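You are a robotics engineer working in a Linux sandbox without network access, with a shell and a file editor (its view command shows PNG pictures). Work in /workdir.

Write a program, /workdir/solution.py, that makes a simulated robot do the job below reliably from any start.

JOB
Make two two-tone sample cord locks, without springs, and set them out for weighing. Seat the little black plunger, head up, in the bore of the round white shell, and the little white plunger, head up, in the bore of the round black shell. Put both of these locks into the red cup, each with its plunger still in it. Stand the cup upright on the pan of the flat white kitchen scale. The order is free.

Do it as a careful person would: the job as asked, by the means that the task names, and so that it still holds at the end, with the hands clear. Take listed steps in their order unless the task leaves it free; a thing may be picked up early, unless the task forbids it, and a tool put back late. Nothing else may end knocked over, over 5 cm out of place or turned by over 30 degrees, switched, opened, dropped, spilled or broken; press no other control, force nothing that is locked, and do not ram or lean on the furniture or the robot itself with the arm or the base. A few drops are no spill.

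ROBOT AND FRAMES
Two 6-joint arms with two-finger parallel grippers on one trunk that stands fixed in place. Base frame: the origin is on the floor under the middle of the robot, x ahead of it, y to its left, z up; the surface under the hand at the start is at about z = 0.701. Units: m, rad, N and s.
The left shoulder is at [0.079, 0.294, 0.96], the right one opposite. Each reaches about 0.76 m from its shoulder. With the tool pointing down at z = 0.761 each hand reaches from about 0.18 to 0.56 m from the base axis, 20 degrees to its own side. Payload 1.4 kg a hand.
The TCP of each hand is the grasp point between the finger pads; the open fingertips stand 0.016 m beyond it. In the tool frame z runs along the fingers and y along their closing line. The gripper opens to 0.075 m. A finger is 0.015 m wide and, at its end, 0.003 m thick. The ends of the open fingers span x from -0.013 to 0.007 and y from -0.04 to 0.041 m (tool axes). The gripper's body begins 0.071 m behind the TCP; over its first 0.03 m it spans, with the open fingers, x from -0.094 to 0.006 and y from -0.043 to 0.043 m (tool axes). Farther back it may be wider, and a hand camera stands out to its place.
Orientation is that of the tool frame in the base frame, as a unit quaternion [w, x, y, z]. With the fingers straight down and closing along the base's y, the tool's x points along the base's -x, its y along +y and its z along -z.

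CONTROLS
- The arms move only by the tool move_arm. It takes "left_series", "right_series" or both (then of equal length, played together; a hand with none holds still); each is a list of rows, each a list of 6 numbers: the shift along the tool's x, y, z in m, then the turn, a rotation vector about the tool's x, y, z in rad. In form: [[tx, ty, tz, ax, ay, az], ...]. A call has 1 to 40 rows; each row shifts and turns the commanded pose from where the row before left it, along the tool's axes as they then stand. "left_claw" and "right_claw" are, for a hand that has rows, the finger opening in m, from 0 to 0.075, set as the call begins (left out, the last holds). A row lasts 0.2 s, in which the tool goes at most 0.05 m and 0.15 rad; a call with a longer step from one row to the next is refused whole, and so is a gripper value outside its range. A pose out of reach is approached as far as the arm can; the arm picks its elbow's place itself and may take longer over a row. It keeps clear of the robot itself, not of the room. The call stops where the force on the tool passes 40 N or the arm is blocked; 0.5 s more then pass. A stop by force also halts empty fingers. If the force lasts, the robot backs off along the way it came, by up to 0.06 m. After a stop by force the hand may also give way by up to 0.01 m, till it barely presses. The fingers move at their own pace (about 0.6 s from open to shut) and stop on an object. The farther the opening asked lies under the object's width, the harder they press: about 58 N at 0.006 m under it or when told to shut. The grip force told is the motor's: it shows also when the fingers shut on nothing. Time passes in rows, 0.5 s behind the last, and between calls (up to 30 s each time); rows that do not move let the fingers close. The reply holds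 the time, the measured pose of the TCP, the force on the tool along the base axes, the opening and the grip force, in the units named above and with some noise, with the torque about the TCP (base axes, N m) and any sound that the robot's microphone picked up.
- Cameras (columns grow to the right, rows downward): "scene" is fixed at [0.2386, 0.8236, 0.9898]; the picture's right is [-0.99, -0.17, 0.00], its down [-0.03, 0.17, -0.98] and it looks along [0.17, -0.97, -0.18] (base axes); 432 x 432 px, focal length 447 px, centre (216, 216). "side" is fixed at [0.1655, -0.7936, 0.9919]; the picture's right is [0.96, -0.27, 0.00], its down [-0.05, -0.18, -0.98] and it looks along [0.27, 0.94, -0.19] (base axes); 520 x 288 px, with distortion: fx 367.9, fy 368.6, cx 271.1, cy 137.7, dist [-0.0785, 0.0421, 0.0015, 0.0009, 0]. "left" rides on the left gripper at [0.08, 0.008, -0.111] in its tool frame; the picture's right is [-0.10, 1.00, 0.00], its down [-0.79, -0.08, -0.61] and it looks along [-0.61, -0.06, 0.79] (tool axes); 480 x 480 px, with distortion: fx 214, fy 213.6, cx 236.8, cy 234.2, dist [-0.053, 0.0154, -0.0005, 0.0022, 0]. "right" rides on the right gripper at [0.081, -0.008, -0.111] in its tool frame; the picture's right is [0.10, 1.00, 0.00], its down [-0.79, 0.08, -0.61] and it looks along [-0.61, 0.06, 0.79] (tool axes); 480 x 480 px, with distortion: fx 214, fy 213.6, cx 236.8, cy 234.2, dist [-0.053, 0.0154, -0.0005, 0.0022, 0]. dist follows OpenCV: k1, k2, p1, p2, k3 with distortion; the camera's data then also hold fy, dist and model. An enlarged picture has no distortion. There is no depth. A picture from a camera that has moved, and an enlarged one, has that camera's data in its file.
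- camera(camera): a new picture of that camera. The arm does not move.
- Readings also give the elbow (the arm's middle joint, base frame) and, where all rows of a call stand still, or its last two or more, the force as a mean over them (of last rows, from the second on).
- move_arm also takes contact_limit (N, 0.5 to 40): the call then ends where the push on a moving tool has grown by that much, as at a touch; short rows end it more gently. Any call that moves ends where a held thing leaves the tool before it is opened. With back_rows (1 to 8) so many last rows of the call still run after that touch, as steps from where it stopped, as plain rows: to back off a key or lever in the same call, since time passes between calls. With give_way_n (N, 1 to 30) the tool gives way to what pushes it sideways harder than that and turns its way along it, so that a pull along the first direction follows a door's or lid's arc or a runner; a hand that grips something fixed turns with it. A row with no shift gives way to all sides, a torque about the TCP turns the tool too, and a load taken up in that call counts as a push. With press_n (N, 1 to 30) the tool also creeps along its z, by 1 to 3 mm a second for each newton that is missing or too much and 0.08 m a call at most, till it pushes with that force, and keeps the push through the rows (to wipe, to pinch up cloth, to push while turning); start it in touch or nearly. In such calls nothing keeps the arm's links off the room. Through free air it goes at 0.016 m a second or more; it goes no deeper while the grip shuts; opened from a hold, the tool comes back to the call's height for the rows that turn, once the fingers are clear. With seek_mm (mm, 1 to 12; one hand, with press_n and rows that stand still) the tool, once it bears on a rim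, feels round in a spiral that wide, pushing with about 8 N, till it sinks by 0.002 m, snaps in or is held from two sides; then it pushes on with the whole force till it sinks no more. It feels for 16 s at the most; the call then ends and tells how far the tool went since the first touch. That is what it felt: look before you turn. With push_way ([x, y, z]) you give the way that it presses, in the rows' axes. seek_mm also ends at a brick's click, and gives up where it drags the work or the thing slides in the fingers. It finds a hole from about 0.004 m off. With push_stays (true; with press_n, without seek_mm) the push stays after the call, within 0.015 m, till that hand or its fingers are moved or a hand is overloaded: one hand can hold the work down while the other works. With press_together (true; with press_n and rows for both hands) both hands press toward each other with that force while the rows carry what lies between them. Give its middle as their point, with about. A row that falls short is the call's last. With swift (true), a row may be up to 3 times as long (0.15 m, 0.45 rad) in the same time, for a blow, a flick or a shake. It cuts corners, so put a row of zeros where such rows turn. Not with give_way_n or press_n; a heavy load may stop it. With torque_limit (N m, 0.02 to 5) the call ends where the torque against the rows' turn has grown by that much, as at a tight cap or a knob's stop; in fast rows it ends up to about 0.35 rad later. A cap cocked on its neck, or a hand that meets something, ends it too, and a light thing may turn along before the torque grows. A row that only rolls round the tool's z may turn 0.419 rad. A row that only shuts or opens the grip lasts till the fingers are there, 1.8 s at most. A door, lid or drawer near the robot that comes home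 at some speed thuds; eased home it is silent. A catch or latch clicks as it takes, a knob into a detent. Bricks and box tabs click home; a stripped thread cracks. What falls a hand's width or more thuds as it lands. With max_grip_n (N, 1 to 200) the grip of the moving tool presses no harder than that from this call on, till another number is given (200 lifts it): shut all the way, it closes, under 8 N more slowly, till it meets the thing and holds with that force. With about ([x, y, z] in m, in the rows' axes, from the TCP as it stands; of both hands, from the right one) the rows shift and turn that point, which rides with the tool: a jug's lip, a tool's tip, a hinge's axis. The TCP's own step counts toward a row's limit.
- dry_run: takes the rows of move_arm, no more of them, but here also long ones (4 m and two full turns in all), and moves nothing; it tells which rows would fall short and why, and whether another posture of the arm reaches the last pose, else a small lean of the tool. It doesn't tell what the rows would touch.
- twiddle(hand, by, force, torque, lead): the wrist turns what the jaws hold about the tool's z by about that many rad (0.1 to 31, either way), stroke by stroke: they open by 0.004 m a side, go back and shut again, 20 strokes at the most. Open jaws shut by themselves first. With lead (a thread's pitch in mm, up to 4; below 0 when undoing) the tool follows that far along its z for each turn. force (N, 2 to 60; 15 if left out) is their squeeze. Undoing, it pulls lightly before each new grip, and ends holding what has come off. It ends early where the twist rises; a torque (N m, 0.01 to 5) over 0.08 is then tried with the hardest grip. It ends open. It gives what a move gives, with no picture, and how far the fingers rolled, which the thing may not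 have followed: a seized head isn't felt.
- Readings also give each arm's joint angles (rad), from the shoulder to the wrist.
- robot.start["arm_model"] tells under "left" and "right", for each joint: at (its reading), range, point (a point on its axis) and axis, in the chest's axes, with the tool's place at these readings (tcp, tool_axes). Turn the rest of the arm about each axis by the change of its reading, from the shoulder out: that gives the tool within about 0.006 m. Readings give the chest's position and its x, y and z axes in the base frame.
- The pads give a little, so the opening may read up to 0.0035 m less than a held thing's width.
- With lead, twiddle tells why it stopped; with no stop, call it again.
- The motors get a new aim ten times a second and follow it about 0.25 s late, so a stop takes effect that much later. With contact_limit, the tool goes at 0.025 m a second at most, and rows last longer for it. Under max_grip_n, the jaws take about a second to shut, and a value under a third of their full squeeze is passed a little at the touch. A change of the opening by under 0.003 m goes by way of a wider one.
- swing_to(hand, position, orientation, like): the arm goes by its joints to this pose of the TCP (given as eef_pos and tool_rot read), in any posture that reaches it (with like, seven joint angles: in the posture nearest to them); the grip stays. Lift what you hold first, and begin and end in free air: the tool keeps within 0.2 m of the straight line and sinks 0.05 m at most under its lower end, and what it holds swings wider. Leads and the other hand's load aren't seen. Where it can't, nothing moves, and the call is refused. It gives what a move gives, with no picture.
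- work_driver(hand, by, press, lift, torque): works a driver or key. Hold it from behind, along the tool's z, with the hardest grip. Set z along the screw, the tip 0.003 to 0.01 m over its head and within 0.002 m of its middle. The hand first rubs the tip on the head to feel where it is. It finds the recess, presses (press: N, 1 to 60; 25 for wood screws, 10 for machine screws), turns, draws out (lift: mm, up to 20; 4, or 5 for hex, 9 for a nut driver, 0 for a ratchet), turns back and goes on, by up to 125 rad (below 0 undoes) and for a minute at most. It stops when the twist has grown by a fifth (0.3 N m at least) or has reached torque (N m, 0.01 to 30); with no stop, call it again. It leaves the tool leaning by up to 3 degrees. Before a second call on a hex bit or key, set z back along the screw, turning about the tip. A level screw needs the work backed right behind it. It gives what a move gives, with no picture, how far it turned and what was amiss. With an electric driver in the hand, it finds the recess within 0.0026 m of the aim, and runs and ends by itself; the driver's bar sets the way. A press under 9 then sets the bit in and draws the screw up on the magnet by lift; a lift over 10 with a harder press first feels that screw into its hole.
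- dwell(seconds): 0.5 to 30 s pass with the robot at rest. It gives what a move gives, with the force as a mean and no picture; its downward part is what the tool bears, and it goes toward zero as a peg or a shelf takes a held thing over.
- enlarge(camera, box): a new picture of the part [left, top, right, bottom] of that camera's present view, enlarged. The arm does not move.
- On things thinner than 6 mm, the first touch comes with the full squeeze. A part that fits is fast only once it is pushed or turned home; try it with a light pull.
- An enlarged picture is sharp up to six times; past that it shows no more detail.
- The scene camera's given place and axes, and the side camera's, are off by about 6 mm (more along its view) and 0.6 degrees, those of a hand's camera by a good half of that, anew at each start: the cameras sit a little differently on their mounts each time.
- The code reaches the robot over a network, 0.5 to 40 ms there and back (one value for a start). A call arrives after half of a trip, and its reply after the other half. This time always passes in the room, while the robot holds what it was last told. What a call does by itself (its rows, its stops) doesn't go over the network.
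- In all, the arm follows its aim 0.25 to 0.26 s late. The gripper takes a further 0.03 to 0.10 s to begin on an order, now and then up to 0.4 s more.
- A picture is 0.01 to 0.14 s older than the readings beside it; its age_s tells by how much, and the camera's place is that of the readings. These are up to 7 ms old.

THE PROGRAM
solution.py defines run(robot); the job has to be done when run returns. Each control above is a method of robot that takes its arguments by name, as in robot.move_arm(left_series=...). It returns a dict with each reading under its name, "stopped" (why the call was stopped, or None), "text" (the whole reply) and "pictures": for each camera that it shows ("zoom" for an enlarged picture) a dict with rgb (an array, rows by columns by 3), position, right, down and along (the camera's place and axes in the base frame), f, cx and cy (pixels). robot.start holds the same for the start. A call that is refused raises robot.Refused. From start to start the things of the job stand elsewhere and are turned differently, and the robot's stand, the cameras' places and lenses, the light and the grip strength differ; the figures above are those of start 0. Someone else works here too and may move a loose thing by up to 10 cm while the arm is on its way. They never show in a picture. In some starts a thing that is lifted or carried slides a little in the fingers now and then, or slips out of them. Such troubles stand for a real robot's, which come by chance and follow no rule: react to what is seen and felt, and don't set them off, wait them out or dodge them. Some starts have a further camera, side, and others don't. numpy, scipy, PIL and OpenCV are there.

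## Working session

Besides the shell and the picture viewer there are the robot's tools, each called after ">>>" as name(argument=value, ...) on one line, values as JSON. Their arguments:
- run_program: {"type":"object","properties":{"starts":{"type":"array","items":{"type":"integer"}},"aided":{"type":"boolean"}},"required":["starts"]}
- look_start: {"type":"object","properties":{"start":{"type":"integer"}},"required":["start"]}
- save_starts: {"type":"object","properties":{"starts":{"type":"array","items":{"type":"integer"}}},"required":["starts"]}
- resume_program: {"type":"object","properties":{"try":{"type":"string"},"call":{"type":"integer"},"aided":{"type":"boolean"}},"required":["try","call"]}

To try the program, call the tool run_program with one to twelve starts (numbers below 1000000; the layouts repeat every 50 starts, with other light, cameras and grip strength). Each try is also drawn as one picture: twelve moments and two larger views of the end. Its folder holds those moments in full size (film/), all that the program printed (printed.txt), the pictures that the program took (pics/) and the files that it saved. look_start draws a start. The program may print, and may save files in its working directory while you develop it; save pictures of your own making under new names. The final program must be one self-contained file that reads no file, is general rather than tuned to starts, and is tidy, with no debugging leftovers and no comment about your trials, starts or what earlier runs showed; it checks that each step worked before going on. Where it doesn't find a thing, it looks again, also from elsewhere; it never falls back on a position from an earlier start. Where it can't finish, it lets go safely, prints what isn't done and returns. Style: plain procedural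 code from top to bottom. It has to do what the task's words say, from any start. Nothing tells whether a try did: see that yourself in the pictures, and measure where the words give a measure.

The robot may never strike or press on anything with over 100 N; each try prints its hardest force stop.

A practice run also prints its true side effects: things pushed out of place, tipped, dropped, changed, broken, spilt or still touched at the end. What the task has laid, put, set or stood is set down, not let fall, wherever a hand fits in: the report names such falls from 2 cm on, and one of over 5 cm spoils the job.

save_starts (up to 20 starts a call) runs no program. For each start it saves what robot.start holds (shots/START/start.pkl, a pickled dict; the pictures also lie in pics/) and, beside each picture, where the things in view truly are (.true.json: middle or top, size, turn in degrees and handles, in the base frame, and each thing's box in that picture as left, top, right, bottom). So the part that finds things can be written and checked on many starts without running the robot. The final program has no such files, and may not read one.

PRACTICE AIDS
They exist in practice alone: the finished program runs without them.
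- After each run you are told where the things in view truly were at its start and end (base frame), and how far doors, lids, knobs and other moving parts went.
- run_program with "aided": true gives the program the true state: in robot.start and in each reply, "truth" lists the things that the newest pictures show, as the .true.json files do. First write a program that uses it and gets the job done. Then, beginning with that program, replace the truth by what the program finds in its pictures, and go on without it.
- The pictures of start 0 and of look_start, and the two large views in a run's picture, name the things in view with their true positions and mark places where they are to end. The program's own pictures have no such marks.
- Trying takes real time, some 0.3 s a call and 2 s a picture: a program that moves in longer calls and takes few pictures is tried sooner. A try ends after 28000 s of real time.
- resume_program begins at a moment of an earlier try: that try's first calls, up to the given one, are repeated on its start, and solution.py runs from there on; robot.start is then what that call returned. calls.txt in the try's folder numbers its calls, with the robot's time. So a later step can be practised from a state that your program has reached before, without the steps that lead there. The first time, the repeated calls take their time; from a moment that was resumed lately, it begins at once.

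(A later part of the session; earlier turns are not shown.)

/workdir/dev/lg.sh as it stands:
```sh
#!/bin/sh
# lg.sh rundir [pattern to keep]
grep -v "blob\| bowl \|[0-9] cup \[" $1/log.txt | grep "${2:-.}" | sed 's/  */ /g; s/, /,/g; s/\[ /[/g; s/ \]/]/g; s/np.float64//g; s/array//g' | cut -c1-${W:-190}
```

```bash
cd /workdir; cat dev/exp_f.py; cat dev/src/70_parts.py
```

```text
def true_of(job,arm,kind,near):
    T=[t for t in order(job,'camera',camera=arm['hand'])['truth'] if t['name']=='cord lock '+kind]
    return min(T,key=lambda t:np.linalg.norm(np.array(t['centre'])[:2]-near[:2]),default=None)


def do_job(job):
    survey(job)
    rng=np.random.default_rng(int(1e4*abs(job['arms'][0]['q'][0])))
    for name in [("plunger","black"),("plunger","white")]:
        job['patience']=2
        if not known(job,name): continue
        cost,arm,tilt=easiest(job,lambda arm,tilt:part_stance(job,arm,name,tilt)[0],12)
        if cost==np.inf or not pick_up(job,arm,name,tilt): continue
        spot=held_place(arm)
        if spot[0]<0.28 or spot[0]>0.45: spot=free_spot(job,[arm],0.03,held_place(arm),name)
        _,target=best_stance(arm,grip_point(name[0],spot),tilt,obstacles(job,name),lambda yaw:3*rng.random())
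        lift(job,arm,0.015);go(job,arm,shifted(target,0.035*UP));go(job,arm,np.r_[shifted(target,0.03*UP)[:4],tilt+rng.choice([0.6,-0.6]),0])
        still_held(job,arm);open_fingers(job,arm,OPENING);lift(job,arm,0.03)
        job['parts'][name]['near']=None
        log(job,'DROPPED',name)
        for attempt in range(7):
            free_hands(job)
            if not at_hand(job,name): log(job,'GONE');break
            if lies(job['parts'][name]): stand_plunger(job,name);continue
            cost,arm,tilt=easiest(job,lambda arm,tilt:part_stance(job,arm,name,tilt)[0],12)
            if come_over(job,arm,name,tilt) is not None:
                t=true_of(job,arm,name[0],spot);log(job,'STANDS',attempt,t and t['tilt']);break


# ---------------------------------------------------------------- handling the small parts

STANDS = {"plunger": PEG_HEIGHT / 2, "shell": BALL_BELOW}  # a part's middle over the ground
GRIP_AT = {"plunger": -0.0005, "shell": -0.002}  # the fingertips over its middle
WIDTH = {"plunger": 2 * PEG, "shell": 2 * BALL}
GENTLE_GRIP, GRIP = 5, 15  # N; a part that still stands on the mat is gripped gently
STEEP_TILTS = (0.0, 0.1, -0.1, 0.2, -0.2, 0.3)  # with the fingers near plumb, the soft arm pushes straight down
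TILTS = STEEP_TILTS + (-0.3, 0.5, -0.55, 0.7)
FULL_TILTS = (0.88, -0.6)  # as far as the hand can lean with its fingertips at the mat


def grip_point(kind, place):
    return np.r_[place[:2], TABLE + STANDS[kind] + GRIP_AT[kind]]


def part_stance(job, arm, name, tilt, extra=lambda yaw: 0.0):
    held = [arm["held"]["name"]] if arm["held"] else []
    return best_stance(arm, grip_point(name[0], job["parts"][name]["place"]), tilt, obstacles(job, name, *held), extra)


def easiest(job, cost_of, plumbness, tilts=TILTS):
    """The arm and the tilt for which something costs least, as (cost, arm, tilt). Plumbness is the price of tilting."""
    best = (np.inf, job["arms"][0], 0.0)
    for tilt in tilts:
        for arm in job["arms"]:
            price = plumbness * tilt ** 2 + 0.2 * arm["parked"]
            if price < best[0]:
                best = cheapest([best, (price + cost_of(arm, tilt), arm, tilt)])
    return best


def held_place(arm):
    place, axes = pose(arm)
    return place + axes @ arm["held"]["middle"]


def carrying(arm, target, goal, up=UP):
    """The stance, turned like a target as nearly as may be, in which the held thing stands upright with its middle at a goal."""
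    axes = tool_axes(*target[3:])
    axes = turn(np.cross(axes @ arm["held"]["axis"], up)) @ axes
    return stance_of(goal - axes @ arm["held"]["middle"], axes)


def still_held(job, arm):
    """Whether the hand still holds its part; if not, the part is taken to lie under it."""
    if arm["held"] is None:
        return False
    name = arm["held"]["name"]
    job["parts"][name]["place"] = np.r_[held_place(arm)[:2], TABLE + STANDS[name[0]]]
    if arm["opening"] < 0.6 * WIDTH[name[0]]:
        log(job, "LOST", name, arm["opening"], held_place(arm))
        truth(job, arm)
        job["parts"][name]["near"] = None
        arm["held"] = None
    return arm["held"] is not None


def lift(job, arm, height, **options):
    return go(job, arm, shifted(stance(arm), height * UP), stride=0.015, **options)


def look_round(job, arm, picture):
    """Notes anew what a near picture shows of the things that are in the hand's way."""
    note_obstacles(job, picture, near=True)
    if job["cup"] is not None and np.linalg.norm((job["cup"]["place"] - picture["eye"])[:2]) < 0.3:
        note_cup(job, arm, picture, job["cup"]["place"])


def measure_hand(job, arm):
    """Corrects the camera's place on the tool by where it sees the open fingertips against the bare mat."""
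    for aside in (0.0, 0.1, -0.1, 0.2):
        spot = free_spot(job, [arm], 0.03, arm["points"][0] * [0, 0.3, 0] + [0.36, aside, 0])
        _, target = best_stance(arm, spot + 0.05 * UP, 0.0, obstacles(job))
        travel(job, arm, shifted(target, -0.03 * heading(target[3])))
        shifts = []
        for opening in (0.022, 0.033, OPENING):
            open_fingers(job, arm, opening)
            shifts.append(find_fingertips(arm, close_up(job, arm, tool_to_camera(arm, np.array([0.003, 0.0, TIP])))))
        log(job, "HAND", arm["hand"], spot, [shift if shift is None else (1000 * shift).round(1) for shift in shifts])
        if all(shift is not None for shift in shifts) and np.ptp(shifts, axis=0).max() < 0.0035:
            arm.update(eye=arm["eye"] - arm["eye_axes"] @ np.mean(shifts, axis=0), measured=True)
            return True
    return False


def ready(job, arm):
    """Makes way for an arm, and measures its hand before its first use."""
    take_turn(job, arm)
    return arm["measured"] or measure_hand(job, arm)


def come_over(job, arm, name, tilt, extra=lambda yaw: 0.0):
    """Brings the hand over a part and finds the part from there. Returns the stance for working at it, or None."""
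    skip = [arm["held"]["name"]] if arm["held"] else []
    rise, lay = HOVER if job["parts"][name]["near"] == arm["hand"] else HIGH, lies(job["parts"][name])
    for _ in range(6):
        if not ready(job, arm):
            break
        before = job["parts"][name]["place"]
        cost, target = part_stance(job, arm, name, tilt, extra)
        log(job, "over", arm["hand"], name, rise, cost, target)
        if cost == np.inf or not travel(job, arm, hovering(target, rise), *skip):
            arm["failed"].append(target)
            break
        if skip and not still_held(job, arm):
            break
        found = look_again(job, arm, job["parts"][name], 0.012)
        if rise == HIGH or not found:
            picture = wide_view(job, arm)
            found = found or note_parts(job, arm, picture, [name], before)
            look_round(job, arm, picture)
        if not found and rise == HIGH:
            doubt(job, name)
            if not (arm["held"] and known(job, name)):
                break
        job["parts"][name]["near"] = arm["hand"] if found else None
        shift = (job["parts"][name]["place"] - before) * [1, 1, 0]
        if np.linalg.norm(shift) > 0.02: log(job, "MOVED", name, shift * 1000)
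        if lies(job["parts"][name]) != lay:
            break
        if found and rise == HOVER and np.linalg.norm(shift) < 0.02 and extra(target[3]) < np.inf:
            return shifted(target, shift)
        rise = HOVER if found else HIGH
    return None


def steer(job, arm, part, target, offset, slack):
    """Steers the open fingertips by sight to an offset from a part's middle."""
    for step in range(9):
        goal = part["place"] + offset
        miss = (goal - stance(arm)[:3]) @ tool_axes(target[3])
        log(job, "  miss", miss * 1000, part["up"] * 57, part["share"])
        if np.all(np.abs(miss) < np.array(slack) * (1 + 0.12 * step)):
            return True
        far = np.linalg.norm(miss) > 0.02
        if not (go(job, arm, np.r_[goal + 0.008 * far * UP, target[3:]], stride=0.015) and look_again(job, arm, part, 0.008)):
            break
    return False


def grip(job, arm, part, target):
    """Closes in on a part by sight and shuts the fingers on it; on anything else they open again."""
    offset, width = GRIP_AT[part["kind"]] * UP, WIDTH[part["kind"]]
    if lies(part):  # the fingers' lowest corners go to just over the mat
        offset = (0.006 * abs(np.sin(target[4])) - 0.003) * UP + 0.004 * np.sin(target[4]) * heading(target[3])
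    if not steer(job, arm, part, target, offset, (0.0025, 0.0015, 0.002)):
        return False
    open_fingers(job, arm, width + 0.008)
    if look_again(job, arm, part) and steer(job, arm, part, target, offset, (0.0018, 0.0013, 0.0012)):
        shut_fingers(job, arm, GENTLE_GRIP)
        log(job, "  grip", arm["opening"] * 1000)
        if -0.0035 < arm["opening"] - width < 0.0025:
            return True
    open_fingers(job, arm, OPENING)
    return False


def pick_up(job, arm, name, tilt, extra=lambda yaw: 0.0):
    """Picks a part up, and measures how it sits in the fingers."""
    target = come_over(job, arm, name, tilt, extra)
    if target is None:
        return False
    part = job["parts"][name]
    if not grip(job, arm, part, target):
        arm["failed"].append(target)
        lift(job, arm, HOVER)
        return False
    place, axes = pose(arm)
    arm["held"] = {"name": name, "middle": (part["place"] - place) @ axes * [1, 0, 1], "axis": unit(UP @ axes * [1, 0, 1]),
                   "hole": part["hole"] - stance(arm)[3]}
    part["clearness"] = 0.0
    lift(job, arm, 0.02)
    if pose(arm)[0][2] - place[2] < 0.008:
        log(job, "STUCK", name)
        open_fingers(job, arm, OPENING)
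        lift(job, arm, HOVER)
        return False
    shut_fingers(job, arm, GRIP)
    truth(job, arm, "lifted")
    return still_held(job, arm) and (lies(part) or measure_held(job, arm))


def touch_down(job, arm):
    """Lowers the held thing step by step until it sinks no more. Where it meets no ground, it is lifted again."""
    lift(job, arm, -0.01)
    for _ in range(7):
        before = stance(arm)
        go(job, arm, shifted(before, -0.007 * UP), stride=0.003, free=False)
        log(job, "  sank", 1000 * (before[2] - stance(arm)[2]), held_place(arm) * 1000)
        if before[2] - stance(arm)[2] < 0.0025:
            let_off(job, arm)
            return True
    job["bare"] &= np.linalg.norm(GRID - held_place(arm)[:2], axis=2) > 0.06
    lift(job, arm, 0.06)
    return False


def set_down(job, arm, spot):
    """Stands the held part on the mat. Where it meets no ground, the hand keeps it."""
    name = arm["held"]["name"]
    tilt = np.arctan2(-arm["held"]["axis"][0], -arm["held"]["axis"][2])
    _, target = best_stance(arm, grip_point(name[0], spot), tilt, obstacles(job, name))
    target = carrying(arm, target, spot + STANDS[name[0]] * UP)
    log(job, "set down", name, target)
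    travel(job, arm, shifted(target, 0.025 * UP), name)
    if still_held(job, arm):
        if not touch_down(job, arm):
            return
        truth(job, arm, "down")
        job["parts"][name]["near"] = arm["hand"]
        still_held(job, arm)
    open_fingers(job, arm, OPENING)
    lift(job, arm, HOVER)
    truth(job, arm, "set")


def free_hands(job):
    """Stands what a hand still holds on a free spot."""
    for arm in 3 * job["arms"]:
        if still_held(job, arm):
            set_down(job, arm, free_spot(job, [arm], BALL, held_place(arm), arm["held"]["name"]))


def shift_part(job, name, takers, extra=lambda yaw: 0.0):
    """Sets a part down where these arms reach it with ease."""
    def cost_of(arm, tilt):
        return part_stance(job, arm, name, tilt, extra)[0] + best_stance(arm, grip_point(name[0], spots[arm["hand"]]), tilt, obstacles(job, name))[0]

    spots = {arm["hand"]: free_spot(job, takers + [arm], BALL, job["parts"][name]["place"], name) for arm in job["arms"]}
    cost, arm, tilt = easiest(job, cost_of, 2)
    log(job, "SHIFT", name, spots[arm["hand"]], cost, arm["hand"], tilt)
    job["patience"] += 2
    if cost < np.inf and pick_up(job, arm, name, tilt, extra):
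        set_down(job, arm, spots[arm["hand"]])


def stand_plunger(job, name):
    """Takes a plunger that lies on its side with the hand leaning one way, and stands it up by leaning the other way."""
    ahead = lambda yaw: heading(yaw) @ job["parts"][name]["up"]
    across = lambda yaw: 8 * ahead(yaw) ** 2 if abs(ahead(yaw)) < 0.6 else np.inf
    along = lambda yaw: 0.0 if abs(ahead(yaw)) > 0.99 else np.inf
    cost, arm, tilt = easiest(job, lambda arm, tilt: part_stance(job, arm, name, tilt, across)[0], 2)
    log(job, "STAND", name, job["parts"][name]["place"] * 1000, job["parts"][name]["up"], cost, arm["hand"], tilt)
    if cost == np.inf:
        return shift_part(job, name, job["arms"], along)
    if come_over(job, arm, name, tilt, across) is None:
        return
    part = job["parts"][name]
    picture = look_at(job, arm, part["place"])
    log(job, "  pin", [round(pin_support(picture, in_camera(picture, part["place"]), up @ picture["axes"])) for up in (part["up"], -part["up"])])
    head = min(part["up"], -part["up"], key=lambda up: pin_support(picture, in_camera(picture, part["place"]), up @ picture["axes"]))
    head_first = lambda tilt: lambda yaw: along(yaw) if heading(yaw) @ head * np.sign(tilt) < -0.9 else np.inf
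    cost, arm, tilt = easiest(job, lambda arm, tilt: part_stance(job, arm, name, tilt, head_first(tilt))[0], 0, FULL_TILTS)
    log(job, "  lean", head, cost, arm["hand"], tilt)
    if cost > job["patience"] + 4:
        shift_part(job, name, job["arms"], along)
    elif pick_up(job, arm, name, tilt, head_first(tilt)):
        arm["held"]["axis"], job["parts"][name]["up"] = UP @ tool_axes(0.0, sum(FULL_TILTS) - tilt), UP
        free_hands(job)


def follow_shell(job, arm, shell, reach):
    """Measures the place of a shell that the held plunger partly hides."""
    picture = look_at(job, arm, shell["place"])
    axis = UP @ picture["axes"]
    middle, share = find_outline(picture, lambda place: shell_outline(place, axis, True), in_camera(picture, shell["place"]), reach, (1.0,))
    trace("follow %.2f" % share, picture, shell_outline(middle, axis, True))
    if share > 0.5:
        shell["place"] = in_room(picture, middle)
    return share > 0.5


def twist_left(arm, shell, yaw):
    """How far the hand has to turn from a yaw for the held plunger's barbs to line up with a shell's cord hole."""
    return half_wrap(shell["hole"] - arm["held"]["hole"] - yaw)


def enter_bore(job, arm, shell, target):
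    """Steers the held plunger over a shell's bore and lowers it in, a few millimetres between one look and the next."""
    over = lambda gap: shell["place"] + (BALL_ABOVE + gap + PEG_HEIGHT / 2) * UP
    at = lambda gap: carrying(arm, target + [0, 0, 0, twist_left(arm, shell, target[3]), 0, 0], over(gap))
    miss = lambda: (held_place(arm) - over(0.0)) @ tool_axes(target[3])
    go(job, arm, at(0.014), stride=0.015)
    if not (still_held(job, arm) and measure_held(job, arm) and look_again(job, arm, shell)) or abs(twist_left(arm, shell, target[3])) > 0.4:
        return False
    for step in range(8):
        go(job, arm, *[at(0.011)] * (step > 0), at(0.002), stride=0.005)
        if not (still_held(job, arm) and follow_shell(job, arm, shell, 0.006)):
            return False
        log(job, "  bore miss", miss() * 1000)
        if np.linalg.norm(miss()[:2]) < 0.0011 + 0.0001 * step:
            break
    else:
        return False
    log(job, "  OVER", step, (miss() * 1000).round(1), rel(job, arm, target[3]))
    depth, wiggle = miss()[2], 0.0
    for _ in range(6):
        start, end = stance(arm), shifted(stance(arm), over(-min(max(depth, -0.001) + 0.0045, 0.007)) - held_place(arm))
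        asides = [wiggle * heading(target[3] + step * np.pi / 2) for step in range(5)] + [np.zeros(3)]
        go(job, arm, *[shifted(start + (end - start) * (step + 1) / 6, aside) for step, aside in enumerate(asides)], free=False)
        seen = still_held(job, arm) and follow_shell(job, arm, shell, 0.006)
        log(job, "  IN", seen, arm["held"] and (miss() * 1000).round(1), rel(job, arm, target[3]))
        if not seen or np.linalg.norm(miss()[:2]) > 0.0035 or miss()[2] > 0.0052:
            break
        depth, wiggle = miss()[2], 0.0012 * (miss()[2] - depth < 0.0015)
    let_off(job, arm)
    return seen and miss()[2] > 0.003 + max(0.0, 2 * np.linalg.norm(miss()[:2]) - 0.003)


def find_hole(job, arm, name, tilt):
    """Looks at a part from one side after another until its cord hole shows clearly."""
    yaws = []
    for _ in range(3):
        target = come_over(job, arm, name, tilt, lambda yaw: sum(6 * max(0, 1 - abs(half_wrap(yaw - other)) / 0.8) for other in yaws))
        if target is None or job["parts"][name]["clearness"] >= CLEAR:
            return
        yaws.append(target[3])
    job["parts"][name]["clearness"] = CLEAR


def entering_cost(job, arm, tone, tilt, yaw):
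    """The cost of the stance in which a plunger, if gripped at a yaw, enters its shell with the cord holes in line."""
    names = ("shell", tone), ("plunger", OTHER[tone])
    shell, plunger = (job["parts"][name] for name in names)
    point = grip_point("shell", shell["place"])
    aside = half_wrap(yaw + shell["hole"] - plunger["hole"] - bearing(arm, point))
    targets = [np.r_[point, bearing(arm, point) + way, tilt, 0.0] for way in (aside, aside - np.sign(aside) * np.pi) if abs(way) < 1.9]
    return best_of(arm, targets, obstacles(job, *names))[0] + 0.4 * np.sin(yaw - plunger["hole"]) ** 2


def enter_plunger(job, tone):
    """Puts the plunger of the other tone into the bore of the shell of this one, turned so that its barbs can latch."""
    shell, plunger = ("shell", tone), ("plunger", OTHER[tone])
    unclear = [name for name in (shell, plunger) if job["parts"][name]["clearness"] < CLEAR]

    def cost_of(arm, tilt):
        if unclear:
            return sum(part_stance(job, arm, name, tilt)[0] for name in (shell, plunger))
        return part_stance(job, arm, plunger, tilt, lambda yaw: entering_cost(job, arm, tone, tilt, yaw))[0]

    alone, picker, _ = easiest(job, lambda arm, tilt: part_stance(job, arm, plunger, tilt)[0], 12)
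    cost, arm, tilt = easiest(job, cost_of, 12)
    log(job, "SEAT", tone, unclear, alone, cost, arm["hand"], tilt)
    if alone > job["patience"] + 1:
        return shift_part(job, plunger, job["arms"])
    if cost > alone + job["patience"]:
        return shift_part(job, shell, [picker])
    for name in unclear:
        find_hole(job, arm, name, tilt)
    if unclear or not pick_up(job, arm, plunger, tilt, lambda yaw: entering_cost(job, arm, tone, tilt, yaw)):
        return
    twist = lambda yaw: abs(twist_left(arm, job["parts"][shell], yaw))
    for _ in range(4):
        target = come_over(job, arm, shell, tilt, lambda yaw: (twist(yaw) / 0.15) ** 2 if twist(yaw) < 0.25 else np.inf)
        if target is None:
            return
        if enter_bore(job, arm, job["parts"][shell], target):
            open_fingers(job, arm, OPENING)
            lift(job, arm, 0.02)
            log(job, "  LET GO", rel(job, arm, target[3]))
            del job["parts"][plunger]
            job["stages"][tone] = "entered"
            return
        lift(job, arm, 0.025)
        if not still_held(job, arm):
            return
    arm["failed"].append(target)


def push_home(job, tone):
    """Pushes a plunger down in its shell with the shut fingertips until it snaps in."""
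    name = ("shell", tone)
    cost, arm, tilt = easiest(job, lambda arm, tilt: part_stance(job, arm, name, tilt)[0], 12, STEEP_TILTS)
    log(job, "PUSH", name, cost, arm["hand"], tilt)
    if cost > job["patience"] + 2:
        return shift_part(job, name, job["arms"])
    target = come_over(job, arm, name, tilt)
    if target is None:
        return
    lock = job["parts"][name]
    at = lambda height: np.r_[lock["place"] + height * UP, target[3:]]
    aside = lambda: np.linalg.norm((stance(arm)[:3] - lock["place"])[:2])
    stand_still(job, arm, 4, **{arm["hand"] + "_claw": 0.003})
    pushed = False
    for _ in range(3):
        if job["snapped"] or pushed or not steer(job, arm, lock, target, 0.023 * UP, (0.0015, 0.0012, 0.003)):
            break
        go(job, arm, at(0.011), stride=0.002, free=False)
        for force in (5, 10, 15):
            if job["snapped"] or not look_again(job, arm, lock) or aside() > 0.003:
                break
            bear_down(job, arm, UP, force)
            pushed = force == 15
            log(job, "  pushed", force, (1000 * (stance(arm)[:3] - lock["place"]) @ tool_axes(target[3])).round(1), rel(job, arm, target[3]))
        log(job, "  ended", (1000 * (stance(arm)[:3] - lock["place"]) @ tool_axes(target[3])).round(1))
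        let_off(job, arm)
        lift(job, arm, 0.015)
        if not look_again(job, arm, lock, 0.012):
            break
    log(job, "  SNAPPED", job["snapped"], rel(job, arm, target[3]))
    travel(job, arm, hovering(target))
    if job["snapped"]:
        return
    arm["failed"].append(target)
    if look_again(job, arm, lock, 0.012) and head_shows(look_at(job, arm, lock["place"]), lock):
        job["pushes"] += pushed
    else:
        job["stages"][tone] = "apart"
        note_parts(job, arm, wide_view(job, arm), [("plunger", OTHER[tone])], lock["place"])
```

```bash
cd /workdir; for s in 33 35 46; do echo == $s; W=130 dev/lg.sh runs/054_start$s | grep "DROPPED\|STAND\|lean\|GONE\|NO WAY\|SHIFT\| grip \|pin"; done
```

```text
== 33
 63.9 #33 grip 8.600
 75.8 #34 DROPPED ('plunger','black')
 93.2 #39 STAND ('plunger','black') [331.68 19.25 708.02] [0.22 0.98 0.] 0.168 left 0.100
 99.3 #40 pin [13,-26]
 99.3 #40 lean [-0.21 -0.98 -0.] 2.106 right 0.880
118.1 #45 grip 8.600
140.1 #46 STANDS 2 0
157.4 #53 grip 8.600
167.6 #54 DROPPED ('plunger','white')
170.8 #57 STAND ('plunger','white') [362.03 -44.12 699.02] [0.26 0.97 0.] 1.230 left 0.300
186.6 #60 pin [-14,-34]
186.6 #60 lean [-0.22 -0.98 -0.] 2.433 right 0.880
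206.5 #65 grip 8.600
229.9 #66 STANDS 2 0
== 35
 62.9 #25 grip 8.400
 71.8 #26 DROPPED ('plunger','black')
 76.1 #30 STAND ('plunger','black') [347.82 -112.51 709.06] [-0.73 0.68 0.] 3.239 right -0.200
 86.2 #31 pin [11,-23]
 86.2 #31 lean [0.73 -0.68 -0.] 3.430 right -0.600
111.2 #41 grip 8.600
132.1 #42 STANDS 2 0
148.0 #48 grip 8.600
158.1 #49 DROPPED ('plunger','white')
161.3 #51 STAND ('plunger','white') [313.17 -85.49 706.12] [0.17 0.98 0.] 0.328 right 0.000
168.4 #52 pin [0,-15]
168.4 #52 lean [-0.16 -0.99 -0.] 2.135 right 0.880
183.5 #58 grip 8.900
204.8 #59 STANDS 2 0
== 46
 66.7 #36 grip 8.700
 76.1 #37 DROPPED ('plunger','black')
 79.9 #43 STAND ('plunger','black') [426.03 49.45 702.91] [-0.95 0.32 0.] 0.809 right 0.500
105.0 #45 pin [-24,8]
105.0 #45 lean [-0.94 0.34 0.] inf left 0.000
105.0 #45 SHIFT ('plunger','black') [0.32 0.01 0.7] 0.462 left 0.200
134.3 #53 grip 0.000
137.1 #53 STAND ('plunger','black') [421.6 49.1 700.21] [-0.94 0.33 0.] 0.792 right 0.500
149.3 #55 pin [-30,16]
149.3 #55 lean [-0.85 0.53 0.] 5.473 right -0.600
149.3 #55 NO WAY [0.43 0.06 0.75 1.07 0.5 -0.] [0.41 0.05 0.75 2.57 -0.6 0.]
149.3 #55 STAND ('plunger','black') [420.49 46.38 712.74] [-0.85 0.53 0.] 0.557 right 0.500
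152.9 #56 pin [-24,16]
152.9 #56 lean [-0.85 0.53 0.] 6.473 right -0.600
152.9 #56 NO WAY [0.43 0.06 0.75 1.07 0.5 0.] [0.41 0.05 0.75 2.56 -0.6 0.]
152.9 #56 STAND ('plunger','black') [422.28 44.62 713.26] [-0.85 0.53 0.] 0.557 right 0.500
156.3 #57 pin [-27,17]
156.3 #57 lean [-0.84 0.54 0.] 7.558 right -0.600
156.3 #57 NO WAY [0.43 0.05 0.75 1.06 0.5 -0.] [0.41 0.05 0.75 2.56 -0.6 0.]
156.3 #57 STAND ('plunger','black') [422.73 45.91 712.7] [-0.84 0.54 0.] 0.564 right 0.500
159.9 #58 pin [-26,17]
159.9 #58 lean [-0.85 0.53 0.] 8.505 right -0.600
159.9 #58 SHIFT ('plunger','black') [0.32 0.01 0.7] 1.153 left 0.200
192.1 #66 grip 0.000
194.8 #66 STAND ('plunger','black') [416.01 42.12 700.38] [-0.86 0.51 0.] 0.743 right 0.500
208.8 #72 pin [-17,6]
208.8 #72 lean [-0.84 0.54 0.] 8.436 right -0.600
208.8 #72 NO WAY [0.43 0.06 0.75 0.92 0.51 0.01] [0.41 0.05 0.75 2.56 -0.6 0.]
226.6 #79 grip 8.500
234.6 #80 DROPPED ('plunger','white')
240.0 #82 STANDS 0 0
```

```bash
cd /workdir; cat dev/src/10_kin.py dev/src/15_dbg.py dev/src/20_move.py
```

```text
import cv2
import numpy as np
from scipy import ndimage
from scipy.optimize import least_squares
from scipy.spatial.transform import Rotation

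HANDS = ("left", "right")
JOINTS = [0, 1, 3, 4, 5, 6]  # the six joints that move, among the seven that are read
STIFFNESS = np.array([80.0, 80.0, 80.0, 10.0, 10.0, 10.0])  # of the joints' motors, N m / rad
UP = np.array([0.0, 0.0, 1.0])
TIP = 0.016  # the fingertips' place along the tool's z

OTHER = {"black": "white", "white": "black"}
PARTS = [(kind, tone) for kind in ("shell", "plunger") for tone in OTHER]

TABLE = 0.701
CUP, CUP_HEIGHT = 0.0405, 0.065  # radius and height of the rim
BOWL, BOWL_HEIGHT = 0.1, 0.065
BOX_HEIGHT = 0.078
SCALE_LENGTH, SCALE_WIDTH, SCALE_HEIGHT = 0.22, 0.17, 0.018
BUTTON = np.array([-0.085, -0.057])  # the tare button, ahead of and left of the scale's middle


# ---------------------------------------------------------------- geometry

def unit(v):
    return v / np.linalg.norm(v)


def turn(rotvec):
    return cv2.Rodrigues(np.asarray(rotvec, float))[0]


def turn_vector(matrix):
    return Rotation.from_matrix(matrix).as_rotvec()


def wrap(angle):
    return (angle + np.pi) % (2 * np.pi) - np.pi


def half_wrap(angle):
    """The least turn between two lines."""
    return wrap(2 * angle) / 2


def heading(yaw):
    return np.array([np.cos(yaw), np.sin(yaw), 0.0])


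def tool_axes(yaw, tilt=0.0, roll=0.0):
    """Fingers down, camera looking toward yaw; tilt leans the fingers that way, roll sideways."""
    return turn([0, 0, yaw]) @ turn([roll, 0, 0]) @ turn([0, -tilt, 0]) @ np.diag([-1.0, 1.0, -1.0])


# ---------------------------------------------------------------- kinematics

def make_arm(start, hand):
    model = start["arm_model"][hand]
    chest = np.array(start["chest position"])
    axes = np.array(model["axis"])[JOINTS]
    at = np.array(model["at"])[JOINTS]
    return {
        "hand": hand,
        "at": at,
        "range": np.array(model["range"])[JOINTS],
        "points": np.array(model["point"])[JOINTS] + chest,
        "axes": axes / np.linalg.norm(axes, axis=1, keepdims=True),
        "tcp": np.array(model["tcp"]) + chest,
        "tool": Rotation.from_matrix(np.array(model["tool_axes"]).T).as_matrix(),
        "offset": np.zeros(6),  # how far the joints truly stand from where they are read
        "q": at.copy(),  # the joint angles
        "aim": at.copy(),  # where the motors are believed to aim
        "band": np.array([3.8, 13.5, 5.0, 4.5, 5.0, 4.5]) * 1e-3,  # lag of a sliding joint
        "opening": start[hand + "_opening"],
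        "held": None,  # what the hand holds: its name, and its middle and axis in the tool's frame
        "failed": [],  # stances in which something went wrong
        "measured": False,
        "parked": False,
    }


def forward(arm, q):
    """The TCP's place and axes, and the Jacobian, at joint angles q."""
    rot, shift, points, axes = np.eye(3), np.zeros(3), [], []
    for point, axis, angle in zip(arm["points"], arm["axes"], q - arm["at"]):
        points.append(rot @ point + shift)
        axes.append(rot @ axis)
        step = turn(axis * angle)
        shift = shift + rot @ (point - step @ point)
        rot = rot @ step
    place = rot @ arm["tcp"] + shift
    axes = np.array(axes)
    return place, rot @ arm["tool"], np.vstack([np.cross(axes, place - np.array(points)).T, axes.T])


def inverse(arm, place, axes, seed=None, margin=0.03):
    """Joint angles for a pose of the TCP, or None if it is out of reach."""
    if seed is None:
        away = place - arm["points"][0]
        bearing = np.arctan2(away[1], away[0])
        sign = arm["axes"][0][2]
        twist = wrap(np.arctan2(axes[1, 1], axes[0, 1]) - np.pi / 2 - bearing)
        seed = np.array([sign * bearing, 0.7, 1.6, 0.6, 1.57, -sign * twist])
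    q = np.array(seed, float)
    for _ in range(30):
        p, rot, jacobian = forward(arm, q)
        error = np.r_[place - p, cv2.Rodrigues(axes @ rot.T)[0].ravel()]
        if np.abs(error).max() < 2e-5:
            low, high = arm["range"].T + arm["offset"]
            return q if np.all(q > low + margin) and np.all(q < high - margin) and q[2] > 0.55 else None
        step = np.linalg.solve(jacobian.T @ jacobian + 1e-5 * np.eye(6), jacobian.T @ error)
        q += step * min(1.0, 0.4 / np.abs(step).max())
    return None


def read_joints(arm, reply):
    """The joint angles, refined by the finer reading of the TCP."""
    read = np.array(reply[arm["hand"] + "_joint angles"])[JOINTS]
    place, _, jacobian = forward(arm, read)
    system = np.vstack([jacobian[:3] / 1.2e-4, np.eye(6) / 3e-4])
    target = np.r_[(np.array(reply[arm["hand"] + "_eef_pos"]) - place) / 1.2e-4, np.zeros(6)]
    return read + np.linalg.lstsq(system, target, rcond=None)[0] + arm["offset"]
import pickle, time
np.set_printoptions(linewidth=200,suppress=True,precision=2)
TRACE=[]
def trace(kind,picture,curves):
    at,_=outline_in_picture(picture,curves)
    at=at[in_sight(picture,at)]
    if TRACE and TRACE[-1]['picture']['rgb'] is picture['rgb']: TRACE[-1]['at']=np.vstack([TRACE[-1]['at'],at]);TRACE[-1]['kind']+=' '+kind
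    else: TRACE.append(dict(kind=kind,picture={k:v for k,v in picture.items() if k not in("field","channels")},at=at))
def dump():
    pickle.dump(TRACE,open('trace.pkl','wb'))
def log(job,*a):
    print('%5.1f #%d'%(job['reply']['clock'],len(TRACE)-1),*[('%.3f'%x if isinstance(x,float) else x) for x in a],file=open('log.txt','a'))
def truth(job,arm,label=''):
    if 'truth' not in job['robot'].start: return
    T=order(job,'camera',camera=arm['hand'])['truth']
    log(job,'  TRUTH',label,*['%s%s/%s'%(t['name'].split()[-1][:2],np.round(np.array(t['centre'])*1000).astype(int).tolist(),t['tilt']) for t in T if t['name'] in('cord lock plunger','cord lock shell','red cup for rejects')])
JOB=[None];CAP=900
def log_reply(job,reply):
    JOB[0]=job
    if job['reply']['clock']>CAP: raise TimeoutError('CAP')
    if reply.get("stopped") or "out of reach" in reply["text"]: log(job, "  STOP", reply["stopped"], [l[-90:] for l in reply["text"].split("\n") if "reach" in l])
    h=[l for l in reply['text'].split('\n') if 'heard' in l]
    if h: log(job,'  '+h[0])
def rel(job,arm,yaw):
    if 'truth' not in job['robot'].start: return ''
    T=order(job,'camera',camera=arm['hand'])['truth'];P=held_place(arm) if arm['held'] else stance(arm)[:3]
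    f=lambda n:min((t for t in T if t['name']==n),key=lambda t:np.linalg.norm(t['centre']-P),default=dict(centre=[0,0,0],tilt=-1,yaw=0))
    a,b=f('cord lock plunger'),f('cord lock shell');d=1000*(np.array(a['centre'])-b['centre'])@tool_axes(yaw)
    return 'T[%.0f %.0f %.0f] t %d %d d%d'%(*d,a['tilt'],b['tilt'],(a.get('yaw',0)-b.get('yaw',0)+180)%360-180)


# ---------------------------------------------------------------- moving

def pose(arm):
    return forward(arm, arm["q"])[:2]


def stance_of(place, axes):
    """The fingertips' place and the tool's yaw, tilt and roll, as six numbers."""
    yaw, roll, pitch = Rotation.from_matrix(axes @ np.diag([-1.0, 1.0, -1.0])).as_euler("ZXY")
    return np.r_[place + TIP * axes[:, 2], yaw, -pitch, roll]


def stance(arm):
    return stance_of(*pose(arm))


def stance_pose(target):
    axes = tool_axes(*target[3:])
    return target[:3] - TIP * axes[:, 2], axes


def shifted(target, shift):
    return target + np.r_[shift, 0, 0, 0]


def rows_between(arm, aims):
    """Rows that take the commanded pose through these sets of joint angles."""
    rows, (place, axes, _) = [], forward(arm, aims[0] - arm["offset"])
    for aim in aims[1:]:
        next_place, next_axes, _ = forward(arm, aim - arm["offset"])
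        row = np.r_[axes.T @ (next_place - place), turn_vector(axes.T @ next_axes)]
        parts = int(np.ceil(max(np.linalg.norm(row[:3]) / 0.047, np.linalg.norm(row[3:]) / 0.145, 1e-9)))
        for part in range(parts):
            shift = turn(row[3:] * part / parts).T @ row[:3]
            rows.append([float(x) for x in np.r_[shift, row[3:]] / parts])
        place, axes = next_place, next_axes
    return rows


def order(job, control, **arguments):
    """Calls one of the robot's controls, and notes whether a latch was heard to snap."""
    reply = getattr(job["robot"], control)(**arguments)
    job["snapped"] |= any("heard" in line and "snap" in line for line in reply["text"].splitlines())
    log_reply(job, reply)
    return reply


def take_readings(job, arm, reply):
    job["reply"] = reply
    arm.update(q=read_joints(arm, reply), opening=reply[arm["hand"] + "_opening"], parked=False)


def believed_aim(arm, before, aims):
    """Where the motors really aim after a move through free air, as told by the joints that slid."""
    q, band, expected, way_gone = arm["q"], arm["band"], before, np.zeros(6)
    for aim in aims:
        step = np.clip(expected, aim - band, aim + band) - expected
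        expected, way_gone = expected + step, way_gone + np.abs(step)
    unplanned = np.where(np.abs(q - before) > 0.0035, q + np.sign(q - before) * band, np.clip(aims[-1], q - band, q + band))
    return np.where(way_gone > 0.0035, aims[-1] + q - expected, unplanned)


def play(job, arm, aims, claw=None, free=True, **options):
    """Sends the motors through these aims, and tells whether they got there. The claw is set only if it is empty."""
    hand, before = arm["hand"], arm["q"]
    rows = rows_between(arm, [arm["aim"]] + list(aims))
    if claw is not None and not arm["held"]:
        options[hand + "_claw"] = float(claw)
    for first in range(0, len(rows), 40):
        reply = order(job, "move_arm", **{hand + "_series": rows[first:first + 40]}, **options)
        if reply["stopped"]:
            break
    take_readings(job, arm, reply)
    if reply["stopped"] or "out of reach" in reply["text"]:
        arm["aim"] = arm["q"].copy()
        return False
    arm["aim"] = believed_aim(arm, before, aims) if free else aims[-1]
    return True


def follow(job, arm, path, **options):
    """Takes the joints along a path, leading each by its lag so that it ends where it should."""
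    aims, last, lead = [], arm["q"], np.zeros(6)
    for q in path:
        step = q - last
        lead = np.where(np.abs(step) > 0.0012, np.sign(step) * arm["band"], lead)
        aims.append(q + lead)
        last = q
    return play(job, arm, aims, **options)


def glide(arm, targets, stride=0.03):
    """Joint angles along straight ways from stance to stance, or None if out of reach."""
    path, q, last = [], arm["q"], stance(arm)
    for target in targets:
        step = target - last
        count = int(np.ceil(max(np.linalg.norm(step[:3]) / stride, np.linalg.norm(step[3:]) / 0.11, 1e-9)))
        for share in np.arange(1, count + 1) / count:
            q = inverse(arm, *stance_pose(last + share * step), q, 0.0)
            if q is None:
                return None
            path.append(q)
        last = target
    return path


def go(job, arm, *targets, stride=0.03, **options):
    path = glide(arm, targets, stride)
    return path is not None and follow(job, arm, path, **options)


def sweep(arm, start, end):
    """Joint angles along the straight way in joint space, at half the pace with something in the hand."""
    (p0, r0, _), (p1, r1, _) = forward(arm, start), forward(arm, end)
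    count = max(np.linalg.norm(p1 - p0) / 0.035, np.linalg.norm(turn_vector(r0.T @ r1)) / 0.11, np.abs(end - start).max() / 0.15)
    count = int(np.ceil(count * (2 if arm["held"] else 1) + 1e-9))
    return [start + (end - start) * step / count for step in range(1, count + 1)]


def stand_still(job, arm, rows, **options):
    """Rows without a step, for the fingers to move."""
    take_readings(job, arm, order(job, "move_arm", **{arm["hand"] + "_series": [[0.0] * 6] * rows}, **options))


def bear_down(job, arm, up, force):
    """Leans straight down on what the tool touches, which the soft wrist would not do by itself."""
    lean = forward(arm, arm["q"])[2][:3].T @ (-force * up) / STIFFNESS
    lean += np.clip(lean, -arm["band"], arm["band"])
    play(job, arm, [arm["q"] + share * lean for share in (0.2, 0.4, 0.6, 0.8, 1.0, 1.0, 1.0)], free=False)


def let_off(job, arm):
    """Takes the push off what the tool touches."""
    play(job, arm, [(arm["aim"] + arm["q"]) / 2, arm["q"]], free=False)


def open_fingers(job, arm, opening):
    stand_still(job, arm, 4, **{arm["hand"] + "_claw": opening})
    arm["held"] = None


def shut_fingers(job, arm, force):
    """Shuts the fingers until they press, and tells how far apart they stay."""
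    for _ in range(3):
        stand_still(job, arm, 6, max_grip_n=force, **{arm["hand"] + "_claw": 0.0})
        if job["reply"][arm["hand"] + "_grip_force"] > 0.6 * force:
            break
    return arm["opening"]
```

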